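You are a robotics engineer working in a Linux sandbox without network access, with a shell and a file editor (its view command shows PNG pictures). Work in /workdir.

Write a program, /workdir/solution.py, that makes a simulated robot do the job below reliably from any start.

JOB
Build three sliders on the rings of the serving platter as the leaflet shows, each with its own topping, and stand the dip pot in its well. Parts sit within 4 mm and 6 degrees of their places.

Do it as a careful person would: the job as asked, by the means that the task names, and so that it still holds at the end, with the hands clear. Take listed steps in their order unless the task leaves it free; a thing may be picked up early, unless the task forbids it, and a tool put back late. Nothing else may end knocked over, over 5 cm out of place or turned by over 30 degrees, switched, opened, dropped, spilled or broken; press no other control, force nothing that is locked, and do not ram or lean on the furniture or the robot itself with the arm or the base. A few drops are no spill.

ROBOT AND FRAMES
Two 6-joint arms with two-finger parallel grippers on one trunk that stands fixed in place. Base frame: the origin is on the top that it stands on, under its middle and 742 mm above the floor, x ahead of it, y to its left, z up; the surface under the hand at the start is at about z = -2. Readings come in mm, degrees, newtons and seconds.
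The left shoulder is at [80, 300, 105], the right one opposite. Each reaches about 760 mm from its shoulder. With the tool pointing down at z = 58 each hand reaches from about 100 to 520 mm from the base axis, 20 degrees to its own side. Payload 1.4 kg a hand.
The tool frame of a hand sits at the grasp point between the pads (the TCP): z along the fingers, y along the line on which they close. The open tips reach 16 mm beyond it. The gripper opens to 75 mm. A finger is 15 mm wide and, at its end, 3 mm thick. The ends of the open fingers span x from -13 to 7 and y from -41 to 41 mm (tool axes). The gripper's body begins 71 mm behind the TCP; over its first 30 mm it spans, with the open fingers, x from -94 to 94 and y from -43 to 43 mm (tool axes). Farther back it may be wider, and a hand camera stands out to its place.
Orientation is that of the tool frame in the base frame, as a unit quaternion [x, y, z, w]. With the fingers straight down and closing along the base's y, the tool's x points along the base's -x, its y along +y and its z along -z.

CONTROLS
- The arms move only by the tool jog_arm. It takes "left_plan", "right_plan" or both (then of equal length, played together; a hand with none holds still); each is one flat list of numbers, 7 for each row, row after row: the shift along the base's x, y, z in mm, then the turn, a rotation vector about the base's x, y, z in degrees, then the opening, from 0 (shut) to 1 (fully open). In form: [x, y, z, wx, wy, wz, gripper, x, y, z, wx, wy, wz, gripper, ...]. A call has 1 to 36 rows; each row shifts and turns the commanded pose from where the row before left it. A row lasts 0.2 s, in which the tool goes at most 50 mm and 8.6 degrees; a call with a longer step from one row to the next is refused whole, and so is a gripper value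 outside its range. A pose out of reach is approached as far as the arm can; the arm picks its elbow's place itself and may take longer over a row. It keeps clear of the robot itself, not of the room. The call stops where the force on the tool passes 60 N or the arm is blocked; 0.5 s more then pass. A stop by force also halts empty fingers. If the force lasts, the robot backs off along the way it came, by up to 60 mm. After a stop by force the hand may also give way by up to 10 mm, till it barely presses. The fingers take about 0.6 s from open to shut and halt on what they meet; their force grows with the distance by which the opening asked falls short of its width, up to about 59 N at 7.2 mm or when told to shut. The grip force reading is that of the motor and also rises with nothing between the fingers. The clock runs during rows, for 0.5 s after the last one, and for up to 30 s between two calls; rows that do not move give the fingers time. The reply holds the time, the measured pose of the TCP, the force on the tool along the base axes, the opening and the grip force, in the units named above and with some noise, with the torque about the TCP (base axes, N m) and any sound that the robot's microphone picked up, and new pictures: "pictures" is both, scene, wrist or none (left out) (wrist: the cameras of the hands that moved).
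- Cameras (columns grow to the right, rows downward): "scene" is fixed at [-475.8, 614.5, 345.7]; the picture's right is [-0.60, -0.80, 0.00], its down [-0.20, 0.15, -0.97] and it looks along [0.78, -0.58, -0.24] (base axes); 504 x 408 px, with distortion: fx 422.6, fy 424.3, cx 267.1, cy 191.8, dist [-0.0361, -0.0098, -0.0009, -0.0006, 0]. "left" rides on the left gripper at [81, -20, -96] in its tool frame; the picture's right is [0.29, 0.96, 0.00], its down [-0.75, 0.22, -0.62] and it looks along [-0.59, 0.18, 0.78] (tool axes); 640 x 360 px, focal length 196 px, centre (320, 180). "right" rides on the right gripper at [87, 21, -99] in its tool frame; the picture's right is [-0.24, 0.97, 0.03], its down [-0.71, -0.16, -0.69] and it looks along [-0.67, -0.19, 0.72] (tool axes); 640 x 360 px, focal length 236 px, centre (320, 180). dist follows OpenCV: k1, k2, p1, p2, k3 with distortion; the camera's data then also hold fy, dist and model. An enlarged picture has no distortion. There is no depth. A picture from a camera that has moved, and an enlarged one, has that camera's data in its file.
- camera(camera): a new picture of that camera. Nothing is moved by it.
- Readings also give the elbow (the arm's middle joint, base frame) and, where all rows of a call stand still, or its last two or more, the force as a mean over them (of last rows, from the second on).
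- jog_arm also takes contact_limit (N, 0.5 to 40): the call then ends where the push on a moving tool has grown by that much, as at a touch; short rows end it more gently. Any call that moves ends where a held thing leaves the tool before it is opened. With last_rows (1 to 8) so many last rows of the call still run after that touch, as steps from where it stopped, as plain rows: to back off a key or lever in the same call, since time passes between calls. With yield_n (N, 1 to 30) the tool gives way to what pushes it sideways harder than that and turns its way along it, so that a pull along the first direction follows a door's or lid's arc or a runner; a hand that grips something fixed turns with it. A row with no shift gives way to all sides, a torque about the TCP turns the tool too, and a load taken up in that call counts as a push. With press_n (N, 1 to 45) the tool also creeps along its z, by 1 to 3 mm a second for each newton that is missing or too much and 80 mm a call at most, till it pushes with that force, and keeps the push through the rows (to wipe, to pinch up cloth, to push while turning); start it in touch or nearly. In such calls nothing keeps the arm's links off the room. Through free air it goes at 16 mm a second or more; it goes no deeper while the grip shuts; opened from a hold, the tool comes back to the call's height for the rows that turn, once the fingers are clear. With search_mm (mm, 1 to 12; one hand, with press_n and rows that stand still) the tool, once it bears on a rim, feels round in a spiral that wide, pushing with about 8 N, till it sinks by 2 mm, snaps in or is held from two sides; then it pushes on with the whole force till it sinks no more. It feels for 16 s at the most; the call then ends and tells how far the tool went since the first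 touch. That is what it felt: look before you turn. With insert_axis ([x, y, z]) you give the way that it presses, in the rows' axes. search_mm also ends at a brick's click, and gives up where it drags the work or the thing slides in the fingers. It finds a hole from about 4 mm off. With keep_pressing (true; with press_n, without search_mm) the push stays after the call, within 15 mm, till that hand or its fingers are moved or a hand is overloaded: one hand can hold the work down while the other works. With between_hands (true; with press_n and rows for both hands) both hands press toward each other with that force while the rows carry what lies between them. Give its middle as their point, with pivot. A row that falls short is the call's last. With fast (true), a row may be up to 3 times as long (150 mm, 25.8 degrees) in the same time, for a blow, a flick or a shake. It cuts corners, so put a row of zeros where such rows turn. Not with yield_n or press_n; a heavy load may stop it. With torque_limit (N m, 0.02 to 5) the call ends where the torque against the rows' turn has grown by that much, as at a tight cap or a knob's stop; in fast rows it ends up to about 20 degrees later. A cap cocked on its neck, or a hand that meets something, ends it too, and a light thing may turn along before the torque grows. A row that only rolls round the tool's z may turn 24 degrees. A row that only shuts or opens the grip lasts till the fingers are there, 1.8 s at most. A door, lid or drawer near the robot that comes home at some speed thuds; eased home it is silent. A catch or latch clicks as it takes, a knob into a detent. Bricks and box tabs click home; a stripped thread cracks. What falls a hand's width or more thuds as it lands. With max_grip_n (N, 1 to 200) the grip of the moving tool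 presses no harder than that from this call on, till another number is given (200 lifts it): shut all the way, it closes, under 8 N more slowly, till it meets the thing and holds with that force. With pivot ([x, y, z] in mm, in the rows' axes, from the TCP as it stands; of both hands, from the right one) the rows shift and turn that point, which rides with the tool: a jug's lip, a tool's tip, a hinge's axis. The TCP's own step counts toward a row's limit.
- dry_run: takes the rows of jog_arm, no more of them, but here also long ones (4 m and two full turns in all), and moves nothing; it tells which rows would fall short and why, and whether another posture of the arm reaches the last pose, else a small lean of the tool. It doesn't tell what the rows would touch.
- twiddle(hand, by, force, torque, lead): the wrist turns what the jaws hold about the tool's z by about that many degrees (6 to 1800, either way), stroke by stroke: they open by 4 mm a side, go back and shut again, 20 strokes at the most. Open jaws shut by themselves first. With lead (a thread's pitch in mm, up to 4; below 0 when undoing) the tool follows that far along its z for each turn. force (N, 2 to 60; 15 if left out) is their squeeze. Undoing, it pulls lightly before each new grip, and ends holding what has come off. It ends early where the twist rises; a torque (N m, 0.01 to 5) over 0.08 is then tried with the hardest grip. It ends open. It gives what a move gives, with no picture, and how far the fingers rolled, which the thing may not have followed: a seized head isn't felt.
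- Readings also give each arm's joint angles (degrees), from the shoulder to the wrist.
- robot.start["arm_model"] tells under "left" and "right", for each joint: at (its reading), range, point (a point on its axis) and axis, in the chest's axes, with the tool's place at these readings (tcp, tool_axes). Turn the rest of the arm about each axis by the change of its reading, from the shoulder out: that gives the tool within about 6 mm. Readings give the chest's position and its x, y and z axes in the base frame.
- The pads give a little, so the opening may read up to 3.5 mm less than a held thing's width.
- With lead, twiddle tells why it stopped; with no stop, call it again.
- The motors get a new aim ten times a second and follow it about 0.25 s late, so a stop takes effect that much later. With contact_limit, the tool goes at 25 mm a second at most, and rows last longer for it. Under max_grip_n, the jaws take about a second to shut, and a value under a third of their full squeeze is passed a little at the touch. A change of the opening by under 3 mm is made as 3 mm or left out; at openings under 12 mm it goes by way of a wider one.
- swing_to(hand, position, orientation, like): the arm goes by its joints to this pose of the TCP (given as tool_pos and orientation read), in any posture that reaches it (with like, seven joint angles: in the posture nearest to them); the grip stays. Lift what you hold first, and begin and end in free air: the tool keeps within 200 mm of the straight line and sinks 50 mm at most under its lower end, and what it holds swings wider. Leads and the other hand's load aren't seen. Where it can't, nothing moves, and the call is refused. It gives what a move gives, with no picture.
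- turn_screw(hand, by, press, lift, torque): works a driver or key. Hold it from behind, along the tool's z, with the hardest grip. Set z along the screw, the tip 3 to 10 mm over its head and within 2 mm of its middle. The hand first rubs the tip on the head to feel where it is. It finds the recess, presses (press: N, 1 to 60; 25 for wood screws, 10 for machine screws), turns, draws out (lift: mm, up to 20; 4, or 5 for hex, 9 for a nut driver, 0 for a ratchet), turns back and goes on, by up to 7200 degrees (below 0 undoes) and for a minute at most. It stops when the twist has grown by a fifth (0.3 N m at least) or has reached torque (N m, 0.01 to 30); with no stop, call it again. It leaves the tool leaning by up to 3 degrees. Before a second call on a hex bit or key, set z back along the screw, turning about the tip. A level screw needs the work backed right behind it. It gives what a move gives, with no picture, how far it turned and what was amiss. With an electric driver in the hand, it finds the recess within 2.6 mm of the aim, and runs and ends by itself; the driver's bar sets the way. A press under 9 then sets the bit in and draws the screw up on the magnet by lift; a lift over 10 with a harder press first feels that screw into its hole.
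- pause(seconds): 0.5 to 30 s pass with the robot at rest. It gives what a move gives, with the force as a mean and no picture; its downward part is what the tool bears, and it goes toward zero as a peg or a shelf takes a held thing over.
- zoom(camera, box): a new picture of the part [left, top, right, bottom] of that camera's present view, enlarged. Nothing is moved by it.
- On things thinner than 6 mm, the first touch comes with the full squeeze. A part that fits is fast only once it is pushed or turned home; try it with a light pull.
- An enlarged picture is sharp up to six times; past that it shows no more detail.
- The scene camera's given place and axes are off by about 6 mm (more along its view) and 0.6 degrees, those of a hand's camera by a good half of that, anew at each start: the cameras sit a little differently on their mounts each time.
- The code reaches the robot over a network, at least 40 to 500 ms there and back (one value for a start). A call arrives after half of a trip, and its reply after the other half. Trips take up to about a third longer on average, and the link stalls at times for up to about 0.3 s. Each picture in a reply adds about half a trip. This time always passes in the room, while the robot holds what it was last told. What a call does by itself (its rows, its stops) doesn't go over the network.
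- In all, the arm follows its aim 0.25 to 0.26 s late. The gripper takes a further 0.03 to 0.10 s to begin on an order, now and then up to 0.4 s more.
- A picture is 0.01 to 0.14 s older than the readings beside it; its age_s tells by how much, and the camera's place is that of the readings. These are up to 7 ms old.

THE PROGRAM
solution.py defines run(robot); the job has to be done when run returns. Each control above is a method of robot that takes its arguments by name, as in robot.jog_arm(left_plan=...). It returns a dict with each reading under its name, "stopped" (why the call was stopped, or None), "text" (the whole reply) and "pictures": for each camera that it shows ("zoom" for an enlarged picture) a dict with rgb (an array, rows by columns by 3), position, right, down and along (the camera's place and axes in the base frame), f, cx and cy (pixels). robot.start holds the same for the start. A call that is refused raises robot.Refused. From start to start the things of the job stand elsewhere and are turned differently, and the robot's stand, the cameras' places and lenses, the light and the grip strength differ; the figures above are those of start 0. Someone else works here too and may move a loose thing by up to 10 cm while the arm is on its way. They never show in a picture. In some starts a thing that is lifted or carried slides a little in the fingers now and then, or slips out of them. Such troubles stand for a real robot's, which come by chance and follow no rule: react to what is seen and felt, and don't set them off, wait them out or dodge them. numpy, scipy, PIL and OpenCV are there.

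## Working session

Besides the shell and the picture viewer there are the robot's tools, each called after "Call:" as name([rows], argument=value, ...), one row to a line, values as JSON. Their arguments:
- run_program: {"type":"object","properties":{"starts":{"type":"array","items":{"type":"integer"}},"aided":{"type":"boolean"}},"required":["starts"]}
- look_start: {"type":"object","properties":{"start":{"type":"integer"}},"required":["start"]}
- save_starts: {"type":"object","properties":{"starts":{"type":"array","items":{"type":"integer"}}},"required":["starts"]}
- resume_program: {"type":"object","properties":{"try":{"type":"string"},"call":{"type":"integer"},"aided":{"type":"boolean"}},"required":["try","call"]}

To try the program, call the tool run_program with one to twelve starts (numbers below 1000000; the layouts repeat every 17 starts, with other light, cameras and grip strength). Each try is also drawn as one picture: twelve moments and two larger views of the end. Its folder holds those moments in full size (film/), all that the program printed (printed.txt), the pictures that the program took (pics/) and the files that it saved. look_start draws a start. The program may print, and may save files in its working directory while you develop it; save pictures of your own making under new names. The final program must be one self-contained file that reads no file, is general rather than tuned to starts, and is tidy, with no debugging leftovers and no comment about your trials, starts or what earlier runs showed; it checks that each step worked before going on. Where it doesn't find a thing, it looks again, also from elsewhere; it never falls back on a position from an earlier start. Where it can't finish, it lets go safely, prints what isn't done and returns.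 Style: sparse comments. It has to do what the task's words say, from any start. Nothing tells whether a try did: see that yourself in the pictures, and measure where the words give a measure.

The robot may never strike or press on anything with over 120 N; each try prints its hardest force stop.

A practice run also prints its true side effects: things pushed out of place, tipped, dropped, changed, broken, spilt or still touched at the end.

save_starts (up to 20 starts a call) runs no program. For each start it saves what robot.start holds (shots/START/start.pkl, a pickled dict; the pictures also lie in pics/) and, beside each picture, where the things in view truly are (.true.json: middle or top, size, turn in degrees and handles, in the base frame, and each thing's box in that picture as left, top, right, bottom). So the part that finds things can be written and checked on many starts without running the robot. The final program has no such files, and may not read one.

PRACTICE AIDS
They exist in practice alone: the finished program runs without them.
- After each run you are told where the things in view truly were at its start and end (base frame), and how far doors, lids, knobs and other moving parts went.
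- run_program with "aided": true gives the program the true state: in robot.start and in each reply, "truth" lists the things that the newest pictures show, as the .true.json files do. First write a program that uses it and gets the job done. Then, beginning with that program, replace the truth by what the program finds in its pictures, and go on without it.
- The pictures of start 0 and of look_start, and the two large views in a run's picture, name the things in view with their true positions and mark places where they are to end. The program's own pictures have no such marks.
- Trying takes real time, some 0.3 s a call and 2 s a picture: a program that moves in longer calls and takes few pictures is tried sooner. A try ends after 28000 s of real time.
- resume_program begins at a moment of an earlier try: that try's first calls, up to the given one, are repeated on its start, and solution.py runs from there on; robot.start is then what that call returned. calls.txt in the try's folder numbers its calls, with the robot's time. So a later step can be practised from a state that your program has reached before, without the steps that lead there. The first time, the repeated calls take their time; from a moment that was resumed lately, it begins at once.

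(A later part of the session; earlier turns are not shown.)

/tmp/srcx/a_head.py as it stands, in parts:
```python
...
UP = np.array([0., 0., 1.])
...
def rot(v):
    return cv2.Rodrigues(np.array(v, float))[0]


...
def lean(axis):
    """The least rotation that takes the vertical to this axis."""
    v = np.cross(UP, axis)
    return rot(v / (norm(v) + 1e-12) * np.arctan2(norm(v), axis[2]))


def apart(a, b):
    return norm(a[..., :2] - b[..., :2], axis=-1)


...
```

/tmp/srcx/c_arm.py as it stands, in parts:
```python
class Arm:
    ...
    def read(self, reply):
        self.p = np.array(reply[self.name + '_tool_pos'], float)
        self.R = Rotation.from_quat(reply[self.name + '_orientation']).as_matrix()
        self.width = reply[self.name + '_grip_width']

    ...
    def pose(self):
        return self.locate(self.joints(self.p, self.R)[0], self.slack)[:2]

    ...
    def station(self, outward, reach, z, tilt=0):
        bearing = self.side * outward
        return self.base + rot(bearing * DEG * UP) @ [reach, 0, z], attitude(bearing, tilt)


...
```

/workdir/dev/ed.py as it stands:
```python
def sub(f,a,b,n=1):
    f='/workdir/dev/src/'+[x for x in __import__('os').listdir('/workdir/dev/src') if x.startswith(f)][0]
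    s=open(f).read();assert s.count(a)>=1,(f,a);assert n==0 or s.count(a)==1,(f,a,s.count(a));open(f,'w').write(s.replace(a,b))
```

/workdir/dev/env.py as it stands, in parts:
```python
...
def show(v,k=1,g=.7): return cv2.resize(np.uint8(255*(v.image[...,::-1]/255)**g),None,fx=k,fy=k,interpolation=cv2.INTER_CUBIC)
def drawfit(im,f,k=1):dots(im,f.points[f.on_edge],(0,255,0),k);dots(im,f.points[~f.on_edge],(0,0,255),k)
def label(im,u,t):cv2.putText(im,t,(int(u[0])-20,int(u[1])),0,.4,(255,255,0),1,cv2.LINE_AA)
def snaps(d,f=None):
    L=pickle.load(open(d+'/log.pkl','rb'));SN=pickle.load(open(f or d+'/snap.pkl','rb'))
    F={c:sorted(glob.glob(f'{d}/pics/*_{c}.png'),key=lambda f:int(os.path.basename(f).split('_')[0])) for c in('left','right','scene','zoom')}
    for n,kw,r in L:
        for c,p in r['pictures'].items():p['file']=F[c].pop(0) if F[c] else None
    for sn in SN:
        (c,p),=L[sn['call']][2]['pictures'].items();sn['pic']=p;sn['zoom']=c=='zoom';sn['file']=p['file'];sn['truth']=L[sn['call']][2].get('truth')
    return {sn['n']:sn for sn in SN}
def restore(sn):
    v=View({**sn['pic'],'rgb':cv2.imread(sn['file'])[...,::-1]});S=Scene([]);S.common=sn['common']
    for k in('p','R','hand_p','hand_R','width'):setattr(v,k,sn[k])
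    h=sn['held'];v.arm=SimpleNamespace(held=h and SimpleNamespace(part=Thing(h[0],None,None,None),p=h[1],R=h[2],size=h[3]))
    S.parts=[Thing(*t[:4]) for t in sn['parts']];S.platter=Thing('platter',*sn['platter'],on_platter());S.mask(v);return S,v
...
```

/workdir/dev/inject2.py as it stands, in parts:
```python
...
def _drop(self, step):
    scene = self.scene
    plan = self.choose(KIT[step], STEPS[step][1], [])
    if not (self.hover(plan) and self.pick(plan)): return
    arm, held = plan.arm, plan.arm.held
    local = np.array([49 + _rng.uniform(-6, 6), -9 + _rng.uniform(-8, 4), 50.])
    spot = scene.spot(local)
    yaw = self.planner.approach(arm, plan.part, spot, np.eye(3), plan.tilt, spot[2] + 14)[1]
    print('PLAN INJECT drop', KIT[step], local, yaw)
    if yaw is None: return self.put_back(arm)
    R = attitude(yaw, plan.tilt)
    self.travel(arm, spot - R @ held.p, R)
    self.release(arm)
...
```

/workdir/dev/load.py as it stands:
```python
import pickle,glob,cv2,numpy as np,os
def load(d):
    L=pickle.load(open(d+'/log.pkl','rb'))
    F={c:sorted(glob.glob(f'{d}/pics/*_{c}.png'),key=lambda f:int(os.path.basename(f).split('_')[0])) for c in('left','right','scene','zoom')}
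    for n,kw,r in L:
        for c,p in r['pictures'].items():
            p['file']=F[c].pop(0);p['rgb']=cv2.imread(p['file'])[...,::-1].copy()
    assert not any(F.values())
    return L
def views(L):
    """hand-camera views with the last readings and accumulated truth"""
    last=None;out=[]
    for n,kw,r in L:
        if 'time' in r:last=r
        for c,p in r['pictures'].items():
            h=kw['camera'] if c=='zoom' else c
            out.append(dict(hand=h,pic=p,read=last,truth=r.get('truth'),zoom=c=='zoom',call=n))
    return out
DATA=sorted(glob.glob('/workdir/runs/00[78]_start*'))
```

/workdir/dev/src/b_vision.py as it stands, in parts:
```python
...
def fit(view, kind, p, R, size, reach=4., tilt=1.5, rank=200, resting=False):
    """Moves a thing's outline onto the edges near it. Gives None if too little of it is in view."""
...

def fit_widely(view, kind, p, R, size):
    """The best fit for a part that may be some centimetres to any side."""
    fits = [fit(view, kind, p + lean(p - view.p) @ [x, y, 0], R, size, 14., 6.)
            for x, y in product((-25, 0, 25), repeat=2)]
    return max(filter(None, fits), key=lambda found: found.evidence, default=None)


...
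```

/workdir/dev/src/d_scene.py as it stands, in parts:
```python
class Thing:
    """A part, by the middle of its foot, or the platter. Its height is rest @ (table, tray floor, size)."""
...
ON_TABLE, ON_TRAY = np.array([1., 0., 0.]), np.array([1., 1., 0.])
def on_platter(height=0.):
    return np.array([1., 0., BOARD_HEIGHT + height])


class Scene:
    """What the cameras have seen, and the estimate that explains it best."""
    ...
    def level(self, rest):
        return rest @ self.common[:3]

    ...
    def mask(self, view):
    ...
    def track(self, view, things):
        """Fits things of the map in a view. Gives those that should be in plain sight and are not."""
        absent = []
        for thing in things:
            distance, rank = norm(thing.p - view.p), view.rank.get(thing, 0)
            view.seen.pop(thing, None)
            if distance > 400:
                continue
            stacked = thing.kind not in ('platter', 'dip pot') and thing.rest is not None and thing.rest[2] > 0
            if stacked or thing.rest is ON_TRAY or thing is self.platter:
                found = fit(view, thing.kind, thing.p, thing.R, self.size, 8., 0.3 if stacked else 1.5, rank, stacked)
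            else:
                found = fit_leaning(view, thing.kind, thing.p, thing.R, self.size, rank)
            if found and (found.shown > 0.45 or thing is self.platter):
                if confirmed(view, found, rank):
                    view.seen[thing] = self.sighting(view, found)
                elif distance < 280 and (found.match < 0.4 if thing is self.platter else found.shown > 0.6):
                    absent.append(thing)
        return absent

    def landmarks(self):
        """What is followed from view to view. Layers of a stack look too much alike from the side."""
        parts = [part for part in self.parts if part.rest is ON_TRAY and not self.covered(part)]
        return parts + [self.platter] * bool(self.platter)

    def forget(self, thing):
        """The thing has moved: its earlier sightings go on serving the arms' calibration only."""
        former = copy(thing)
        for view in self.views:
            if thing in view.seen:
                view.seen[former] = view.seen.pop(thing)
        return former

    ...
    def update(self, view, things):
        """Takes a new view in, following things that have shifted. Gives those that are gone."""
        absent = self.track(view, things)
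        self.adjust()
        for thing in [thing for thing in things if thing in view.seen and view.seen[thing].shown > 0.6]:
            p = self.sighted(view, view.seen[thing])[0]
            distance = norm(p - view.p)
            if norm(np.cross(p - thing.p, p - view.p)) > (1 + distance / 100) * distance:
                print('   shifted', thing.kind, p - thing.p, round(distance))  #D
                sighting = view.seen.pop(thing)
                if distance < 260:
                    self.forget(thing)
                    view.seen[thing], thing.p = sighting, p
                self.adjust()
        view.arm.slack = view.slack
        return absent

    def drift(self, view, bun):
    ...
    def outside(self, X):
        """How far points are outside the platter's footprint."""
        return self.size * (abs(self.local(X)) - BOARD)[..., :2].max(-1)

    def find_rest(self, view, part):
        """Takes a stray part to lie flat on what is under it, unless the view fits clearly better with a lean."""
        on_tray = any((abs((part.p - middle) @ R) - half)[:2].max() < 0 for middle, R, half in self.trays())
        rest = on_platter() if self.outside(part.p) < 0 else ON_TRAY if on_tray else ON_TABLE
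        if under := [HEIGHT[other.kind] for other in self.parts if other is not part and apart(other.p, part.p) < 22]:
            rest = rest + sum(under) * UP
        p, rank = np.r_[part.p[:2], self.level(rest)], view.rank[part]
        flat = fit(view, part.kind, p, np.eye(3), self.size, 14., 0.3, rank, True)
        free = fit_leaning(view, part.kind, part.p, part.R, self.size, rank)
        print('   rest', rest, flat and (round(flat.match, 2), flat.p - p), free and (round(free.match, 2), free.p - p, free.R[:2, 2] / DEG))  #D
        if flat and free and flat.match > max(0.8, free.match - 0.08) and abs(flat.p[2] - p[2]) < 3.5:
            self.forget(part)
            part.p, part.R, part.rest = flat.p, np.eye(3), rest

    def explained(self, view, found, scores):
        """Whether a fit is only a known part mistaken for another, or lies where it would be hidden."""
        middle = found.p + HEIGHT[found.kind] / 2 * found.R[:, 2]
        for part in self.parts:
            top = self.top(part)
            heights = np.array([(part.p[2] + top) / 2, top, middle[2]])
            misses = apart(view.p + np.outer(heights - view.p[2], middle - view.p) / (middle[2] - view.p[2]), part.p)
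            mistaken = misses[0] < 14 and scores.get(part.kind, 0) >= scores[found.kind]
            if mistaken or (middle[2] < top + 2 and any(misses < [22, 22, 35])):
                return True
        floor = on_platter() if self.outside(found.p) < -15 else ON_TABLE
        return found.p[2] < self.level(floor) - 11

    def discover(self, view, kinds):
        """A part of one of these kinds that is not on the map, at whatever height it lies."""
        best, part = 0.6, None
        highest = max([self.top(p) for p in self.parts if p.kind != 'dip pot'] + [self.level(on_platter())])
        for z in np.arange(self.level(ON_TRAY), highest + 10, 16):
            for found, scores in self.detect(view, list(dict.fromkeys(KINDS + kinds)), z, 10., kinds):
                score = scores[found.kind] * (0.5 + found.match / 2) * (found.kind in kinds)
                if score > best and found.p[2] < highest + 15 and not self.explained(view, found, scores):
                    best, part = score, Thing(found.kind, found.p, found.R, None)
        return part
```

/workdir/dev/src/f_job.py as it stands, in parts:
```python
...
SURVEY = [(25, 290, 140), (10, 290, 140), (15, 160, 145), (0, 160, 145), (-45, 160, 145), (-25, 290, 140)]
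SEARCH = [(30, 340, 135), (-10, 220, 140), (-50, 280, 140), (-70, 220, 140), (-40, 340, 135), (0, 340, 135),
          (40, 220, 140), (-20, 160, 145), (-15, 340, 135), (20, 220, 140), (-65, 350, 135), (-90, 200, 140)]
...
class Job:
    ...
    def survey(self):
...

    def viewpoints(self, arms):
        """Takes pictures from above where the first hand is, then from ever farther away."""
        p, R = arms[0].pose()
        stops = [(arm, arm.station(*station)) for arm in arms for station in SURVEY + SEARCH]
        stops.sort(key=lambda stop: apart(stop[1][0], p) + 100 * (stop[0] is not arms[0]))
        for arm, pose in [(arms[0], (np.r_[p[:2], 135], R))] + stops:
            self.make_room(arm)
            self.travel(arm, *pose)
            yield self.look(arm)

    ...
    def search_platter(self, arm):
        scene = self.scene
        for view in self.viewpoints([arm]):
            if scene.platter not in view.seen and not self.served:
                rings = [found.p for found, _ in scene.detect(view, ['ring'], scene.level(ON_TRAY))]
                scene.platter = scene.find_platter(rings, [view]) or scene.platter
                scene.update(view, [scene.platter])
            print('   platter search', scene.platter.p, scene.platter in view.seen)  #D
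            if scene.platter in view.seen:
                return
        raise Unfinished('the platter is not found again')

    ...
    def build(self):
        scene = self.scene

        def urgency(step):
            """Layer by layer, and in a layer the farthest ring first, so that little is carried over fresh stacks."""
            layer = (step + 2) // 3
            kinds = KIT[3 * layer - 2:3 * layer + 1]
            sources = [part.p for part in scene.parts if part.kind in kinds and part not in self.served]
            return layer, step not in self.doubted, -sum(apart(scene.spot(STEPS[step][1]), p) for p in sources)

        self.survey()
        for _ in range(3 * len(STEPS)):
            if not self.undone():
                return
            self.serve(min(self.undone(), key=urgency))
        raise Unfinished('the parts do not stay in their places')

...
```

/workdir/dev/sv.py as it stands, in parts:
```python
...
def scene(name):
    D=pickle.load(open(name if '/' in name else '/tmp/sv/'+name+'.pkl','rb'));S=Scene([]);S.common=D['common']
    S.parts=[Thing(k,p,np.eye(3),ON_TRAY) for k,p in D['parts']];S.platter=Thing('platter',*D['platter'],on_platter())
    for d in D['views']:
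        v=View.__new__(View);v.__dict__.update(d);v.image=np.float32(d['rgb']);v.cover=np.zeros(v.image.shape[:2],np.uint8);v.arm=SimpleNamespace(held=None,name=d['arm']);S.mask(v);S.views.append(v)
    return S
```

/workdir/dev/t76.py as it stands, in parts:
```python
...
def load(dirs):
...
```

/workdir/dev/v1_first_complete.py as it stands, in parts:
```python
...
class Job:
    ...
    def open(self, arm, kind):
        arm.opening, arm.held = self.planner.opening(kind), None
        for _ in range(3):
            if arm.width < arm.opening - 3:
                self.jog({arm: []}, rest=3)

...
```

```bash
cd /workdir && for s in 480 482 485; do echo == $s; grep -E 'PLAN|!!|found|slid|Stopped|placed|rest|moved' runs/050_start$s/out.txt | cut -c1-170 | awk '/INJECT/{f=1} f' | head -70; done
```

```text
== 480
PLAN INJECT drop onion [49.1 -6.6 50. ] None
   found onion [ 298.5 -327.     2.8] [-0.  0.  1.]
PLAN onion [  0.1 -31.8  30. ] right [ 298.5 -327.     2.8] tilt 10 turn 0 cost 0.5 None
   rest [1. 1. 0.] (np.float64(1.0), array([-0.6,  0.1, -0.3])) (np.float64(1.0), array([-0.3,  0. , -0.7]), array([-0.6, -0.1]))
   placed onion (array([-1.1,  1.1,  0. ]), array([0. , 0.1]))
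PLAN tomato [-98.6 -31.1  30. ] left [289.8 313.9   5.2] tilt 10 turn 40 cost 1.3 None
   !! lift first 7.691293406883091 11.922356868625648
   placed tomato (array([-2.8, -0.8,  0.1]), array([-0.1,  0.3]))
PLAN tomato [-98.6 -31.1  30. ] right [334.6 -49.3  48.5] tilt 0 turn 0 cost 0.0 None
   !! doubt patty [332.  -47.4  34.7]
   placed tomato (array([-0.4,  1.2,  0.1]), array([-0.2, -0.1]))
PLAN patty [-98.6 -31.1  16. ] right [332.6 -46.7  48.4] tilt 0 turn 0 cost 0.8 [-65.  45.   0.]
   placed patty (array([ 32.2,  76.4, -15.7]), array([-0.1, -0.2]))
PLAN patty [-98.6 -31.1  16. ] right [332.  -47.4  34.7] tilt 0 turn 0 cost 0.0 None
   placed patty (array([-0.4,  2.2,  0.1]), array([ 0., -0.]))
PLAN tomato [-98.2 -30.9  30. ] right [260.5  -8.   19. ] tilt 0 turn 0 cost 0.0 None
   placed tomato (array([-0. ,  0.8,  0.1]), array([-0.2, -0.1]))
PLAN top bun [ 98. -32.  41.] right [ 394.2 -178.4    5.3] tilt 28 turn 30 cost 4.4 None
PLAN INJECT drop top bun [ 46.1 -10.3  50. ] 56.37087978182869
   found top bun [319.2  84.7  57.6] [-0.5  0.4  0.7]
   !! doubt dip pot [269.8 105.   13.3]
   !! doubt pineapple [349.7 147.8  48.7]
   !! doubt onion [340.6  49.1  48.7]
PLAN dip pot [49. 45. -6.] left [319.2  84.7  57.6] tilt 10 turn 0 cost 1.6 [-65.  45.   0.]
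   rest [ 1.  0. 18.] (np.float64(0.55), array([-9.4, -3.5, -0.3])) (np.float64(0.56), array([-9.6,  2.4, 27.5]), array([-26.3,  16.8]))
   found top bun [332.8  92.8  39.2] [0. 0. 1.]
PLAN dip pot [49. 45. -6.] left [269.8 105.   13.3] tilt 10 turn 20 cost 0.9 None
   placed dip pot (array([1.3, 0.4, 0. ]), array([0.2, 0.2]))
PLAN onion [  0.1 -31.8  30. ] left [332.8  92.8  39.2] tilt 0 turn -30 cost 2.0 [-65.  45.   0.]
   rest [ 1.  0. 18.] (np.float64(0.79), array([-5.1, -5.6,  3. ])) (np.float64(0.94), array([-12.2,   4.5,  20.2]), array([26.4, 20.7]))
   !! wedged top bun 39.619166965879934
PLAN onion [  0.1 -31.8  30. ] left [349.7 147.8  48.7] tilt 0 turn 50 cost 38.3 [-65.  45.   0.]
   placed onion (array([-64.7,  75.8, -29.5]), array([0. , 0.1]))
   !! wedged top bun 23.24189604432042
   !! doubt patty [348.6 147.3  34.9]
PLAN onion [  0.1 -31.8  30. ] left [348.6 147.3  34.9] tilt 0 turn 50 cost 17.8 [337.1  35.  -14.1]
   placed onion (array([332.1,  65.3, -43.4]), array([0., 0.]))
PLAN patty [ 98.1 -31.8  16. ] left [320.5  97.5  39.8] tilt 10 turn 0 cost 2.2 [116.  45.   0.]
   rest [ 1.  0. 18.] (np.float64(0.93), array([0.9, 5.2, 0.9])) (np.float64(0.71), array([-4.4, 13. , 18. ]), array([27.1,  1.4]))
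   !! lift first 24.775475060842787 32.09368605793488
   found top bun [323.4 100.8  20.4] [0.1 0.  1. ]
   !! doubt bottom bun [349.1 146.2  19.3]
   !! doubt dip pot [269.7 105.2  13.4]
   !! wedged top bun inf
PLAN dip pot [49. 45. -6.] left [269.7 105.2  13.4] tilt 0 turn 30 cost 15.7 [116.  45.   0.]
   placed dip pot (array([66.3,  0. ,  5.9]), array([0.2, 0. ]))
PLAN dip pot [49. 45. -6.] left [323.4 100.8  20.4] tilt 10 turn -50 cost 4.5 [ 287.1 -157.5  -14. ]
   rest [ 1.  0. 18.] (np.float64(1.0), array([ 1.1,  0.6, -0.1])) (np.float64(1.0), array([0.6, 1.5, 0.8]), array([ 8.1, -0.7]))
   placed dip pot (array([ 235.2, -200.6,   -7.8]), array([-0.1, -0.1]))
PLAN dip pot [49. 45. -6.] left [275.4 170.1  19.1] tilt 0 turn 0 cost 0.0 None
   placed dip pot (array([0.8, 0.6, 0. ]), array([ 2. , -1.3]))
PLAN bottom bun [ 98. -32.   0.] left [349.1 146.2  19.3] tilt 0 turn 0 cost 0.0 None
   placed bottom bun (array([2.1, 4. , 0. ]), array([ 0. , -0.1]))
PLAN bottom bun [ 98. -32.   0.] left [345.8 148.3  19.3] tilt 0 turn 0 cost 0.0 None
   placed bottom bun (array([ 2.8,  3.7, -0. ]), array([ 0.1, -0.1]))
PLAN bottom bun [ 98. -32.   0.] left [346.1 149.1  19.4] tilt 0 turn 0 cost 0.0 None
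   placed bottom bun (array([ 2.1, -0.2, -0. ]), array([-0.1,  0.1]))
PLAN patty [ 99.1 -32.1  16. ] left [303.7 385.9   5.7] tilt 0 turn 0 cost 0.0 None
   !! doubt bottom bun [349.9 148.   19.5]
PLAN bottom bun [ 98. -32.   0.] left [349.9 148.   19.5] tilt 0 turn 0 cost 0.0 None
   placed bottom bun (array([ 2.1, -0.2, -0. ]), array([-0.1,  0.1]))
PLAN patty [ 99.1 -32.1  16. ] left [303.7 386.2   5.7] tilt 0 turn 0 cost 0.0 None
   !! doubt bottom bun [349.9 148.   19.5]
   placed patty (array([ 3. ,  4.4, -0.1]), array([ 0.1, -0. ]))
PLAN bottom bun [ 98. -32.   0.] left [345.4 149.3  35.3] tilt 10 turn 0 cost 2.0 [116.  45.   0.]
   !! lift first 11.804024904616565 52.93757631437871
   found patty [370.3 135.8  33.3] [ 0.1 -0.   1. ]
PLAN bottom bun [ 98. -32.   0.] left [370.3 135.8  33.3] tilt 10 turn 50 cost 13.9 [116.  45.   0.]
   rest [ 1.  0. 18.] (np.float64(0.9), array([ 2.7, -1.7,  9.4])) (np.float64(0.99), array([ 0.7, -3. , 12.2]), array([ 2.6, -5.4]))
   rest [ 1.  0. 18.] (np.float64(0.58), array([ 4. , -1.4,  3.9])) (np.float64(0.96), array([-1.2, -2.6, 12.3]), array([ 3.2, -5.3]))
== 482
PLAN INJECT drop onion [49.4 -9.9 50. ] 63.891180956485194
   found onion [298.6  23.6   9.2] [-0.1 -0.1  1. ]
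   !! doubt dip pot [305.1  78.7   9.6]
   !! doubt patty [245.4   9.4  31.4]
   !! doubt patty [341.6  -4.7  31.4]
   !! wedged onion inf
PLAN dip pot [49. 45. -6.] left [305.1  78.7   9.6] tilt 0 turn -10 cost 72.7 [116.  45.   0.]
   placed dip pot (array([66.3,  0.8,  6.1]), array([0.1, 0.2]))
   !! wedged onion inf
PLAN dip pot [49. 45. -6.] left [245.4   9.4  31.4] tilt 0 turn 0 cost 72.8 [-25.  45.   0.]
   placed dip pot (array([-74.5,   1. ,   6. ]), array([0.1, 0. ]))
   !! wedged onion inf
   !! doubt bottom bun [245.    8.5  15.6]
PLAN dip pot [49. 45. -6.] right [245.    8.5  15.6] tilt 0 turn -10 cost 73.4 [-112.   45.    0.]
   found bottom bun [238.5   4.6  24.9] [-0. -0.  1.]
   !! wedged onion inf
PLAN dip pot [49. 45. -6.] right [238.5   4.6  24.9] tilt 0 turn 0 cost 73.3 [-112.   45.    0.]
   rest [ 1.  0. 18.] (np.float64(0.85), array([2.7, 0.9, 3.2])) (np.float64(0.95), array([ 0.7, -0.8,  6.8]), array([4.2, 2.9]))
   rest [ 1.  0. 18.] (np.float64(0.93), array([3.2, 0.8, 3.1])) (np.float64(0.93), array([ 1.3, -0.8,  6.7]), array([6., 4.]))
   slid
   placed dip pot (array([-160.9,    0.3,    6. ]), array([0.1, 0.1]))
   !! wedged onion inf
PLAN dip pot [49. 45. -6.] right [341.6  -4.7  31.4] tilt 0 turn 0 cost 75.2 [ 116.4 -356.2  -14. ]
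   placed dip pot (array([  68.2, -399.3,   -8. ]), array([0. , 0.1]))
   !! wedged onion inf
   !! doubt bottom bun [342.3  -3.8  15.8]
PLAN dip pot [49. 45. -6.] left [342.3  -3.8  15.8] tilt 10 turn -10 cost 75.7 [-20.7 237.3 -13.6]
   placed dip pot (array([-69.6, 189.9,  -7.3]), array([0.2, 0.1]))
Stopped: there is no way to carry the dip pot to its place. Not in place: dip pot, bottom bun, bottom bun, patty, patty, onion, pineapple, top bun, top bun, top bun
== 485
PLAN INJECT drop onion [ 49.8 -16.7  50. ] 47.58431301731865
   found onion [426.1 175.   27.5] [-0.  -0.1  1. ]
PLAN onion [  0.4 -31.9  30. ] left [426.1 175.   27.5] tilt 0 turn 10 cost 0.5 None
   rest [1. 1. 0.] (np.float64(0.1), array([-10.2,  -4.1,  -0. ])) (np.float64(0.18), array([ 0.7,  0.3, 28.8]), array([14.1, -3.4]))
   found onion [261.  -85.4  22.5] [-0.4 -0.3  0.9]
   !! doubt dip pot [ 280.4 -141.9    6.4]
   !! doubt patty [206.3 -89.8  28.4]
   !! doubt patty [295.6 -52.1  28.4]
   !! wedged onion 24.263414771154043
PLAN dip pot [49. 45. -6.] right [ 280.4 -141.9    6.4] tilt 10 turn 50 cost 15.8 [116.  45.   0.]
   slid
   placed dip pot (array([68.7,  0.2,  6.1]), array([0.4, 0.2]))
PLAN dip pot [49. 45. -6.] right [261.  -85.4  22.5] tilt 0 turn -30 cost 1.4 [-25.  45.   0.]
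   rest [ 1.  0. 18.] (np.float64(0.64), array([10.9,  2.7,  2.8])) (np.float64(1.0), array([-1.4,  1.1, 11.4]), array([-17.5, -19. ]))
   rest [ 1.  0. 18.] (np.float64(0.69), array([14.3,  1.5, -0. ])) (np.float64(1.0), array([ 1. , -0.2, 11.4]), array([-17.7, -19.1]))
   rest [ 1.  0. 18.] (np.float64(0.69), array([13.1,  2. ,  0.9])) (np.float64(1.0), array([ 0.7,  0.5, 10.9]), array([-18.3, -18.4]))
   placed dip pot (array([-74.7,   1.3,   6.1]), array([-0.,  0.]))
PLAN dip pot [49. 45. -6.] right [ 217.4 -168.2   12.9] tilt 0 turn 10 cost 0.0 None
   placed dip pot (array([-0.7,  0.3,  0.1]), array([0.2, 0.4]))
PLAN patty [  0.4 -31.2  16. ] right [295.6 -52.1  28.4] tilt 0 turn 0 cost 0.0 None
   !! doubt bottom bun [296.2 -53.5  13. ]
PLAN bottom bun [  0. -32.   0.] right [296.8 -50.4  29. ] tilt 10 turn 0 cost 2.3 [-112.   45.    0.]
   placed bottom bun (array([-113.2,   78. ,    0.1]), array([-0.1, -0. ]))
PLAN bottom bun [  0. -32.   0.] right [296.2 -53.5  13. ] tilt 0 turn 0 cost 0.0 None
   placed bottom bun (array([ 0.9, -0.1,  0. ]), array([0.1, 0. ]))
PLAN patty [ 97.6 -32.2  16. ] left [206.3 -89.8  28.4] tilt 0 turn 0 cost 0.0 None
   placed patty (array([-0.2,  0.2,  0.1]), array([-0.,  0.]))
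PLAN patty [  0.4 -32.   16. ] right [430.7 -80.4  13.1] tilt 10 turn -30 cost 0.9 None
   placed patty (array([ 0.2, -0.7,  0. ]), array([0.1, 0. ]))
PLAN pineapple [ 97.9 -31.9  30. ] right [ 293.9 -312.9   -0.7] tilt 0 turn 0 cost 0.0 None
   placed pineapple (array([-0.7,  0.5,  0.1]), array([-0.1, -0.2]))
PLAN onion [  0.1 -32.3  30. ] right [ 350.  -114.2   13. ] tilt 0 turn 0 cost 0.0 None
   placed onion (array([0.6, 0.1, 0. ]), array([-0.1,  0. ]))
PLAN top bun [ 98. -32.  41.] right [ 380.1 -322.5   -0.8] tilt 10 turn 0 cost 0.5 None
PLAN INJECT drop top bun [48.7 -9.8 50. ] 46.25914179212749
   found top bun [259.9 -92.   19.4] [ 0.4 -0.3  0.9]
   !! doubt dip pot [ 281.4 -141.6    7. ]
   !! doubt pineapple [206.6 -89.8  43. ]
   !! doubt onion [295.7 -52.1  43. ]
   !! wedged top bun inf
PLAN dip pot [49. 45. -6.] left [ 281.4 -141.6    7. ] tilt 20 turn 0 cost 18.5 [116.  45.   0.]
   placed dip pot (array([67.9, -2.1,  6.1]), array([ 0.1, -0.2]))
PLAN dip pot [49. 45. -6.] right [259.9 -92.   19.4] tilt 20 turn -10 cost 3.8 [-65.  45.   0.]
   rest [ 1.  0. 18.] (np.float64(0.72), array([ 5. ,  0.8, -0.8])) (np.float64(1.0), array([-2.7, -3.8, 10. ]), array([18.2, -1. ]))
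   rest [ 1.  0. 18.] (np.float64(0.75), array([ 9.4,  2.2, -1.1])) (np.float64(0.95), array([-0. ,  0.1,  9.4]), array([20.4, -1.2]))
   rest [ 1.  0. 18.] (np.float64(0.74), array([12.3,  4.4, -3.6])) (np.float64(0.89), array([-0.6,  0.6,  8.3]), array([18.7,  3.3]))
   placed dip pot (array([-115.8,    0.2,    6.1]), array([0.1, 0. ]))
PLAN dip pot [49. 45. -6.] right [ 216.7 -165.5   13.4] tilt 0 turn 30 cost 0.4 None
   placed dip pot (array([-1.1, -0.7,  0.1]), array([0.3, 0.8]))
PLAN pineapple [ 97.9 -31.9  30. ] right [206.6 -89.8  43. ] tilt 0 turn 0 cost 0.0 None
   !! doubt patty [205.6 -89.3  29.6]
PLAN patty [ 97.6 -32.2  16. ] right [203.4 -88.8  43.6] tilt 0 turn 0 cost 2.3 [116.  45.   0.]
   placed patty (array([ 18.5,  77.2, -15.8]), array([-0.2, -0. ]))
PLAN patty [ 97.6 -32.2  16. ] right [205.6 -89.3  29.6] tilt 0 turn 0 cost 0.0 None
   placed patty (array([ 1.2, -0.2,  0.1]), array([ 0., -0.]))
PLAN onion [  0.1 -32.3  30. ] right [295.7 -52.1  43. ] tilt 0 turn 0 cost 0.0 None
   !! doubt patty [295.1 -51.   29.6]
PLAN patty [  0.4 -32.   16. ] right [297.3 -49.1  43.6] tilt 0 turn 0 cost 2.6 [102.6 208.5 -13.6]
   placed patty (array([102.7, 241.1, -29.2]), array([-0.4,  0.1]))
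PLAN patty [  0.4 -32.   16. ] right [295.1 -51.   29.6] tilt 0 turn 0 cost 0.0 None
   !! doubt bottom bun [294.8 -51.8  13.6]
PLAN bottom bun [  0. -32.   0.] left [297.2 -48.   29.6] tilt 0 turn -30 cost 2.6 [ -59.4 -246.9  -14.1]
   placed bottom bun (array([ -59.9, -216. ,  -14.1]), array([ 0., -0.]))
PLAN bottom bun [  0. -32.   0.] right [294.8 -51.8  13.6] tilt 0 turn 0 cost 0.0 None
   placed bottom bun (array([-1.2, -1.9,  0.1]), array([0.1, 0.1]))
PLAN patty [ -0.6 -32.9  16. ] left [267.7 170.7  -0.6] tilt 0 turn 0 cost 0.4 None
   placed patty (array([-0.5, -2.3,  0.1]), array([-0.,  0.]))
PLAN onion [ -0.2 -33.2  30. ] right [ 293.7 -313.6   -0. ] tilt 0 turn 0 cost 0.0 None
   placed onion (array([ 0.9, -0.8,  0.1]), array([-0.2,  0. ]))
PLAN pineapple [ 98.6 -32.1  30. ] right [ 218.  -167.7   13.6] tilt 0 turn -30 cost 1.1 None
```

```bash
cd /workdir && cat dev/t81.py; cat dev/ed.py; ls runs/*/log.pkl | wc -l; du -sh runs; df -h . | tail -1
```

```text
# cached survey replay; prints how the estimate develops over the stages of take_stock
import sys,glob,os,pickle,io,contextlib;sys.path.insert(0,'/workdir/dev')
import cv2,numpy as np
for f in sorted(glob.glob(sys.argv[1]+'/*.py')):exec(compile(open(f).read(),f,'exec'))
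np.set_printoptions(precision=1,suppress=True,linewidth=200);os.makedirs('/tmp/sc',exist_ok=True)
_det,_tips,_adj=Scene.detect,fingertips,Scene.adjust
def cached(f):
    def g(*a,**k):
        C['i']+=1;key=f.__name__,C['i']
        if key not in C:C[key]=f(*a,**k)
        return C[key]
    return g
Scene.detect,fingertips=cached(_det),cached(_tips);Scene.find_trays=lambda s:None
def adj(s,*a):_adj(s,*a);TR.append((s.size,s.common[0],s.arms[0].errors[15]))
Scene.adjust=adj
for d in sys.argv[2:]:
    if not os.path.exists(d+'/snap.pkl'):continue
    L=pickle.load(open(d+'/log.pkl','rb'))[:50];SN=pickle.load(open(d+'/snap.pkl','rb'));cf='/tmp/sc/'+d[5:];C=pickle.load(open(cf,'rb')) if os.path.exists(cf) else {};C['i']=0;TR=[]
    if not SN:continue
    F={c:sorted(glob.glob(f'{d}/pics/*_{c}.png'),key=lambda f:int(os.path.basename(f).split('_')[0])) for c in('left','right','scene','zoom')}
    for n,kw,r in L:
        for c,p in r['pictures'].items():p['rgb']=cv2.imread(F[c].pop(0))[...,::-1].copy()
    class Rb:
        class Refused(Exception):pass
        start=L[0][2];i=0
        def __getattr__(s,n):
            def f(**kw):
                s.i+=1;assert L[s.i][0]==n and L[s.i][1].get('pictures')==kw.get('pictures'),(s.i,n,L[s.i][0]);return L[s.i][2]
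            return f
    job=Job(Rb());o=io.StringIO()
    try:
        with contextlib.redirect_stdout(o):job.survey()
    except Exception as e:print(d[5:],'FAIL',repr(e),[l for l in o.getvalue().split('\n') if 'stock' in l],flush=True);continue
    finally:pickle.dump(C,open(cf,'wb'))
    S=job.scene;last=SN[-1];sz=last['common'][2]
    print(d[5:],o.getvalue().count('stock'),*np.round([100*(t[0]-sz) for t in TR[:7]]+[TR[0][1]-last['common'][0],TR[6][1]-last['common'][0],TR[6][2],norm(S.platter.p-last['platter'][0])],2),flush=True)
def sub(f,a,b,n=1):
    f='/workdir/dev/src/'+[x for x in __import__('os').listdir('/workdir/dev/src') if x.startswith(f)][0]
    s=open(f).read();assert s.count(a)>=1,(f,a);assert n==0 or s.count(a)==1,(f,a,s.count(a));open(f,'w').write(s.replace(a,b))
164
12G	runs
/dev/vda        252G   14G   69G  17% /
```

```bash
cd /workdir && rm -rf dev/src_bak13 && cp -r dev/src dev/src_bak13 && python - <<'EOF'
import sys; sys.path.insert(0,'/workdir/dev')
from ed import sub
sub('b', '''def fit_widely(view, kind, p, R, size):
    """The best fit for a part that may be some centimetres to any side."""
    fits = [fit(view, kind, p + lean(p - view.p) @ [x, y, 0], R, size, 14., 6.)
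            for x, y in product((-25, 0, 25), repeat=2)]
''', '''def fit_widely(view, kind, p, R, size, rank=200):
    """The best fit for a thing that may be some centimetres to any side."""
    axes = R if kind == 'platter' else lean(p - view.p)
    fits = [fit(view, kind, p + axes @ [x, y, 0], R, size, 14., 6., rank) for x, y in product((-25, 0, 25), repeat=2)]
''')
sub('d', '''            if stacked or thing.rest is ON_TRAY or thing is self.platter:
                found = fit(''', '''            if thing is self.platter:
                found = self.fit_platter(view)
            elif stacked or thing.rest is ON_TRAY:
                found = fit(''')
sub('d', "stacked = thing.kind not in ('platter', 'dip pot') and", "stacked = thing.kind != 'dip pot' and")
sub('d', '''    def landmarks(self):''', '''    def fit_platter(self, view):
        """An arm that has not seen the platter yet may be some centimetres out."""
        p, R = self.platter.p, self.platter.R
        found = fit(view, 'platter', p, R, self.size, 8., rank=0)
        if found and found.match < 0.7 and (rough := fit_widely(view, 'platter', p, R, self.size, 0)):
            if rough.match > 0.8 and rough.shown > 0.35:
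                print('   wide platter', view.arm.name, round(found.match, 2), round(rough.match, 2), round(rough.shown, 2), rough.p - p)  #D
                return fit(view, 'platter', rough.p, rough.R, self.size, rank=0)
        return found

    def knows_platter(self, view):
        return self.platter in view.seen and view.seen[self.platter].shown > 0.35

    def landmarks(self):''')
sub('d', '''                if distance < 260:
                    self.forget(thing)
                    view.seen[thing], thing.p = sighting, p
''', '''                if distance < 260:
                    riders = [part for part in self.parts if thing is self.platter and self.outside(part.p) < 0]
                    for moved in riders + [thing]:
                        self.forget(moved)
                        moved.p = moved.p + p - thing.p
                    view.seen[thing] = sighting
''')
sub('d', '''        floor = on_platter() if self.outside(found.p) < -15 else ON_TABLE
        return found.p[2] < self.level(floor) - 11
''', '''        return found.p[2] < self.floor(found.p) - 11
''')
sub('d', '''    def find_rest(self''', '''    def floor(self, p):
        return self.level(on_platter() if self.outside(p) < -15 else ON_TABLE)

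    def find_rest(self''')
sub('d', '''                    best, part = score, Thing(found.kind, found.p, found.R, None)
''', '''                    ray = found.p - view.p
                    p = view.p + ray * min(1, (self.floor(found.p) - view.p[2]) / ray[2])
                    best, part = score, Thing(found.kind, p, found.R, None)
''')
sub('f', '''    def viewpoints(self, arms):
        """Takes pictures from above where the first hand is, then from ever farther away."""
        p, R = arms[0].pose()
        stops = [(arm, arm.station(*station)) for arm in arms for station in SURVEY + SEARCH]
        stops.sort(key=lambda stop: apart(stop[1][0], p) + 100 * (stop[0] is not arms[0]))
''', '''    def viewpoints(self, arms, place):
        """Takes pictures from above where the first hand is, then from ever farther from a place."""
        p, R = arms[0].pose()
        stops = [(arm, arm.station(*station)) for arm in arms for station in SURVEY + SEARCH]
        stops.sort(key=lambda stop: apart(stop[1][0], place) + 100 * (stop[0] is not arms[0]))
''')
sub('f', '''        scene = self.scene
        for view in self.viewpoints(self.arms if self.active is self.arms[0] else self.arms[::-1]):
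''', '''        scene, arms = self.scene, self.arms if self.active is self.arms[0] else self.arms[::-1]
        for view in self.viewpoints(arms, self.active.p):
''')
sub('f', "for view in self.viewpoints([arm]):", "for view in self.viewpoints([arm], scene.platter.p):")
sub('f', '''            if scene.platter in view.seen:
                return
''', '''            if scene.knows_platter(view):
                return
''')
sub('f', '''        self.survey()
        for _ in range(3''', '''        self.survey()
        # The arms agree on where things are only once both have seen the platter.
        for arm in self.arms:
            if not any(scene.knows_platter(view) for view in scene.views if view.arm is arm):
                self.search_platter(arm)
        for _ in range(3''')
EOF
cat > dev/t90.py <<'EOF'
# survey replay: platter sightings of each arm
import sys,glob,os,pickle,io,contextlib;sys.path.insert(0,'/workdir/dev')
import cv2,numpy as np
for f in sorted(glob.glob(sys.argv[1]+'/*.py')):exec(compile(open(f).read(),f,'exec'))
np.set_printoptions(precision=1,suppress=True,linewidth=200);os.makedirs('/tmp/sc2',exist_ok=True)
_det,_tips=Scene.detect,fingertips
def cached(f):
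    def g(*a,**k):
        C['i']+=1;key=f.__name__,C['i']
        if key not in C:C[key]=f(*a,**k)
        return C[key]
    return g
Scene.detect,fingertips=cached(_det),cached(_tips);Scene.find_trays=lambda s:None
for d in sys.argv[2:]:
    if not os.path.exists(d+'/snap.pkl'):continue
    L=pickle.load(open(d+'/log.pkl','rb'))[:50];SN=pickle.load(open(d+'/snap.pkl','rb'));cf='/tmp/sc2/'+d[5:];C=pickle.load(open(cf,'rb')) if os.path.exists(cf) else {};C['i']=0
    if not SN:continue
    F={c:sorted(glob.glob(f'{d}/pics/*_{c}.png'),key=lambda f:int(os.path.basename(f).split('_')[0])) for c in('left','right','scene','zoom')}
    for n,kw,r in L:
        for c,p in r['pictures'].items():p['rgb']=cv2.imread(F[c].pop(0))[...,::-1].copy()
    class Rb:
        class Refused(Exception):pass
        start=L[0][2];i=0
        def __getattr__(s,n):
            def f(**kw):
                s.i+=1;assert L[s.i][0]==n and L[s.i][1].get('pictures')==kw.get('pictures'),(s.i,n,L[s.i][0]);return L[s.i][2]
            return f
    job=Job(Rb());o=io.StringIO()
    try:
        with contextlib.redirect_stdout(o):job.survey()
    except Exception as e:print(d[5:],'FAIL',repr(e),[l for l in o.getvalue().split('\n') if 'stock' in l],flush=True);continue
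    finally:pickle.dump(C,open(cf,'wb'))
    S=job.scene;last=SN[-1]
    print(d[5:],int(d.split('start')[1])%17,'platter',S.platter.p,'off',S.platter.p-last['platter'][0],'dsize',round(100*(S.size-last['common'][2]),2),'base',*[a.errors[14:17] for a in S.arms],
          *[a.name[0]+':'+' '.join(f"{v.seen[S.platter].shown:.1f}{'' if v.seen[S.platter].trust>100 else '?'}" for v in S.views if v.arm is a and S.platter in v.seen) for a in S.arms],flush=True)
    for l in o.getvalue().split('\n'):
        if 'wide' in l:print(d[5:],l,flush=True)
EOF
export OMP_NUM_THREADS=1 OPENBLAS_NUM_THREADS=1; ls -d runs/04[5689]_* runs/050_start489 | timeout 570 xargs -P2 -n4 python3 dev/t90.py dev/src | sort
```

```text
045_start459 FAIL AssertionError((13, 'jog_arm', 'jog_arm')) []
045_start460 FAIL AssertionError((13, 'jog_arm', 'jog_arm')) []
045_start461 FAIL AssertionError((13, 'jog_arm', 'jog_arm')) []
045_start462 FAIL AssertionError((13, 'jog_arm', 'jog_arm')) []
045_start463 FAIL AssertionError((13, 'jog_arm', 'jog_arm')) []
045_start464 FAIL AssertionError((13, 'jog_arm', 'jog_arm')) []
045_start465 FAIL AssertionError((13, 'jog_arm', 'jog_arm')) []
045_start466 FAIL AssertionError((13, 'jog_arm', 'jog_arm')) []
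045_start467 FAIL AssertionError((13, 'jog_arm', 'jog_arm')) []
046_start468 FAIL AssertionError((13, 'jog_arm', 'jog_arm')) []
046_start469 FAIL AssertionError((13, 'jog_arm', 'jog_arm')) []
046_start470 FAIL AssertionError((13, 'jog_arm', 'jog_arm')) []
046_start471 FAIL AssertionError((13, 'jog_arm', 'jog_arm')) []
046_start472 FAIL AssertionError((13, 'jog_arm', 'jog_arm')) []
046_start473 FAIL AssertionError((13, 'jog_arm', 'jog_arm')) []
046_start474 FAIL AssertionError((13, 'jog_arm', 'jog_arm')) []
046_start475 FAIL AssertionError((13, 'jog_arm', 'jog_arm')) []
046_start476 FAIL AssertionError((13, 'jog_arm', 'jog_arm')) []
046_start477 FAIL AssertionError((13, 'jog_arm', 'jog_arm')) []
046_start478 FAIL AssertionError((13, 'jog_arm', 'jog_arm')) []
046_start479 FAIL AssertionError((13, 'jog_arm', 'jog_arm')) []
048_start480 4 platter [310.6  52.1  17.3] off [ 0.3  0.2 -1.1] dsize -0.19 base [-5.   2.5 -0.4] [ 5.  -2.5 -0.5] l:0.1 0.1 0.5 0.9 0.4 0.9 r:0.9
048_start482 6 platter [249.5  42.1  16.1] off [-0.6  0.2  0.9] dsize -0.43 base [-0.3 -1.2 -0.9] [0.3 1.2 0.3] l:0.1 0.4 0.8 0.5 0.7 r:0.7 0.6
048_start485 9 platter [308.3 -80.8  13.4] off [ 0.1 -0.4 -0.5] dsize -0.24 base [ 3.5  2.4 -0. ] [-3.5 -2.4  0.2] l:0.7 r:0.1 0.4 0.9 0.5 0.8
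048_start489 13 platter [291.9 184.3  11.4] off [12.6  2.9  1.4] dsize -0.28 base [-0.  -0.   0.4] [-0.   0.   0.2] l:0.3 0.2 0.3 0.8 0.9 0.9 0.6 r:
049_start370 13 platter [291.  184.7  12.8] off [13.7  4.2  0.7] dsize -0.19 base [-0.  -0.  -0.1] [-0.  -0.   0.4] l:0.3 0.1 0.3 0.8 0.9 0.9 0.6 r:
049_start480 4 platter [310.4  52.   17.6] off [ 0.3 -0.3 -1.8] dsize -0.21 base [-5.4  2.  -0.5] [ 5.4 -2.  -0.5] l:0.1 0.1 0.5 0.9 0.4 0.9 r:0.9
049_start482 6 platter [249.1  42.4  16.6] off [-0.7  0.2  0.5] dsize -0.39 base [-0.4 -1.5 -0.9] [0.4 1.5 0.2] l:0.1 0.4 0.8 0.5 0.7 r:0.7 0.6
049_start489 13 platter [292.1 184.1  11.4] off [14.5  3.3  0.1] dsize 0.11 base [-0.  -0.   0.3] [0.  0.  0.3] l:0.3 0.2 0.4 0.8 0.9 0.9 0.6 r:
050_start489 13 platter [291.7 183.9  11.6] off [29.3 -2.1  2.9] dsize -0.18 base [-0.  -0.   0.4] [0.  0.  0.1] l:0.3 0.2 0.4 0.8 0.9 0.9 0.6 r:
```

```bash
cd /workdir && cat > dev/t91.py <<'EOF'
# wide platter fit: capture range and false positives
from env import *
import io,contextlib
rng=np.random.default_rng(int(sys.argv[1]));rows=[];fp=[];t0=time.time()
for d in sorted(glob.glob('/workdir/runs/04[56]_*'))[int(sys.argv[1])::2]:
    SN=snaps(d)
    for n,sn in SN.items():
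        if sn['zoom']:continue
        S,v=restore(sn);v.arm.name=sn['arm'];p0=S.platter.p
        if norm(p0-v.p)>400:continue
        a=fit(v,'platter',p0,S.platter.R,S.size,8.,rank=0)
        if not a:continue
        with contextlib.redirect_stdout(io.StringIO()):
            if a.match<.7:
                b=S.fit_platter(v);fp.append((d[-8:],n,round(a.match,2),round(a.shown,2),round(b.match,2),(b.p-p0).round(1)))
            elif a.shown>.35 and rng.random()<.15:
                off=rot(rng.uniform(0,7)*UP)@[rng.uniform(12,40),0,rng.normal()*3]
                for t in S.parts+[S.platter]:t.p=t.p+off
                S.mask(v);t1=time.time();b=S.fit_platter(v)
                rows.append((norm(off),a.shown,bool(b and b.match>.55),b and norm(b.p-a.p) or 99,time.time()-t1,sum(S.outside(t.p)<0 for t in S.parts),b.match if b else 0))
rows=np.array(rows,float);print(len(rows),'time',rows[:,4].mean())
for lo,hi in((12,20),(20,30),(30,41)):
    for few in (1,0):
        r=rows[(rows[:,0]>=lo)&(rows[:,0]<hi)&((rows[:,5]<3)==few)];print(lo,hi,'few' if few else 'many',len(r),'ok',((r[:,2]>0)&(r[:,3]<3)).mean().round(2),'wrong',((r[:,2]>0)&(r[:,3]>=3)).mean().round(2))
print(rows[(rows[:,2]>0)&(rows[:,3]>=3)])
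for f in fp:print(f)
EOF
export OMP_NUM_THREADS=1 OPENBLAS_NUM_THREADS=1; cd dev; (timeout 560 python t91.py 0 > /tmp/a0 2>&1 &  timeout 560 python t91.py 1 > /tmp/a1 2>&1; wait); cat /tmp/a0 /tmp/a1
```

```text
21 time 0.15194504601614817
12 20 few 5 ok 1.0 wrong 0.0
12 20 many 1 ok 1.0 wrong 0.0
20 30 few 1 ok 1.0 wrong 0.0
20 30 many 4 ok 0.75 wrong 0.0
30 41 few 3 ok 1.0 wrong 0.0
30 41 many 7 ok 0.43 wrong 0.14
[[37.5   0.35  1.   33.06  0.15 12.    0.56]]
('start459', 104, np.float64(0.67), np.float64(0.15), np.float64(0.67), array([3.2, 9.2, 0.3]))
('start477', 98, np.float64(0.45), np.float64(0.26), np.float64(0.45), array([-10. ,   7.3,  -2.9]))
21 time 0.19950007257007418
12 20 few 2 ok 1.0 wrong 0.0
12 20 many 2 ok 0.5 wrong 0.0
20 30 few 5 ok 1.0 wrong 0.0
20 30 many 4 ok 0.5 wrong 0.0
30 41 few 2 ok 1.0 wrong 0.0
30 41 many 6 ok 0.17 wrong 0.0
[]
('start462', 171, np.float64(0.54), np.float64(0.32), np.float64(0.54), array([-11.4,   3. ,   4.2]))
('start462', 173, np.float64(0.61), np.float64(0.32), np.float64(0.61), array([-11.4,   4.3,   4.9]))
('start462', 175, np.float64(0.63), np.float64(0.31), np.float64(0.63), array([-8.3,  2.9,  5.8]))
('start466', 48, np.float64(0.66), np.float64(0.18), np.float64(0.66), array([ 5.5, 10. , -0.2]))
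```

```bash
cd /workdir && export OMP_NUM_THREADS=1 OPENBLAS_NUM_THREADS=1 && cat > dev/t92.py <<'EOF'
# platter fits: narrow against normal reach
from env import *
rows=[];ims=[]
for d in sorted(glob.glob('/workdir/runs/04[5689]_*')):
    SN=snaps(d)
    for n,sn in SN.items():
        if sn['zoom']:continue
        S,v=restore(sn);p0=S.platter.p
        if norm(p0-v.p)>400:continue
        a=fit(v,'platter',p0,S.platter.R,S.size,8.,rank=0);b=fit(v,'platter',p0,S.platter.R,S.size,3.,rank=0)
        if not a or not b:continue
        rows.append((a.match,b.match,a.shown,norm(a.p-p0),norm(b.p-p0),norm(p0-v.p)))
        if abs(a.match-b.match)>.08 or a.match<.75:
            print(d[-12:],n,np.round(rows[-1],2));im=show(v);drawfit(im,a);label(im,(25,12),d[-8:]+' '+str(n));ims.append(cv2.resize(im,(480,270),interpolation=cv2.INTER_AREA))
print(len(rows));print(np.percentile(rows,[1,5,25,50,75,95,99],0))
ims=ims[:9];ims+=[ims[0]*0]*(-len(ims)%3);cv2.imwrite('/workdir/dev/m1.png',np.vstack([np.hstack(ims[i:i+3]) for i in range(0,len(ims),3)]))
EOF
cd dev && timeout 560 python t92.py
```

```text
045_start459 104 [  0.67   1.     0.15   9.79   0.53 249.66]
045_start462 171 [  0.54   0.9    0.32  12.51   0.67 265.59]
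045_start462 173 [  0.61   0.9    0.32  13.14   2.46 255.08]
045_start462 175 [  0.63   0.82   0.31  10.54   2.78 264.77]
045_start466 48 [  0.66   1.     0.18  11.44   1.12 295.26]
046_start474 151 [  0.83   1.     0.11   3.82   1.82 384.6 ]
046_start477 98 [  0.45   0.9    0.26  12.7    0.47 353.24]
048_start480 217 [  0.58   0.86   0.26   0.18   0.22 365.73]
048_start480 219 [  0.54   0.72   0.37  10.33   0.8  354.48]
049_start370 60 [  0.3    0.19   0.62  20.05   5.21 227.44]
049_start489 79 [  0.71   0.71   0.5    1.35   1.12 352.07]
049_start489 81 [  0.54   0.55   0.47   3.29   2.98 347.62]
049_start489 83 [  0.64   0.62   0.52   3.01   1.55 342.97]
049_start489 86 [  0.57   0.58   0.53   2.51   1.93 336.15]
1426
[[  0.77   0.81   0.09   0.03   0.03 123.  ]
 [  0.89   0.89   0.15   0.05   0.05 136.84]
 [  0.96   0.96   0.23   0.12   0.12 167.42]
 [  0.99   0.99   0.3    0.22   0.21 196.67]
 [  1.     1.     0.38   0.38   0.35 232.18]
 [  1.     1.     0.6    0.91   0.66 325.8 ]
 [  1.     1.     0.76   2.59   1.22 380.37]]
```

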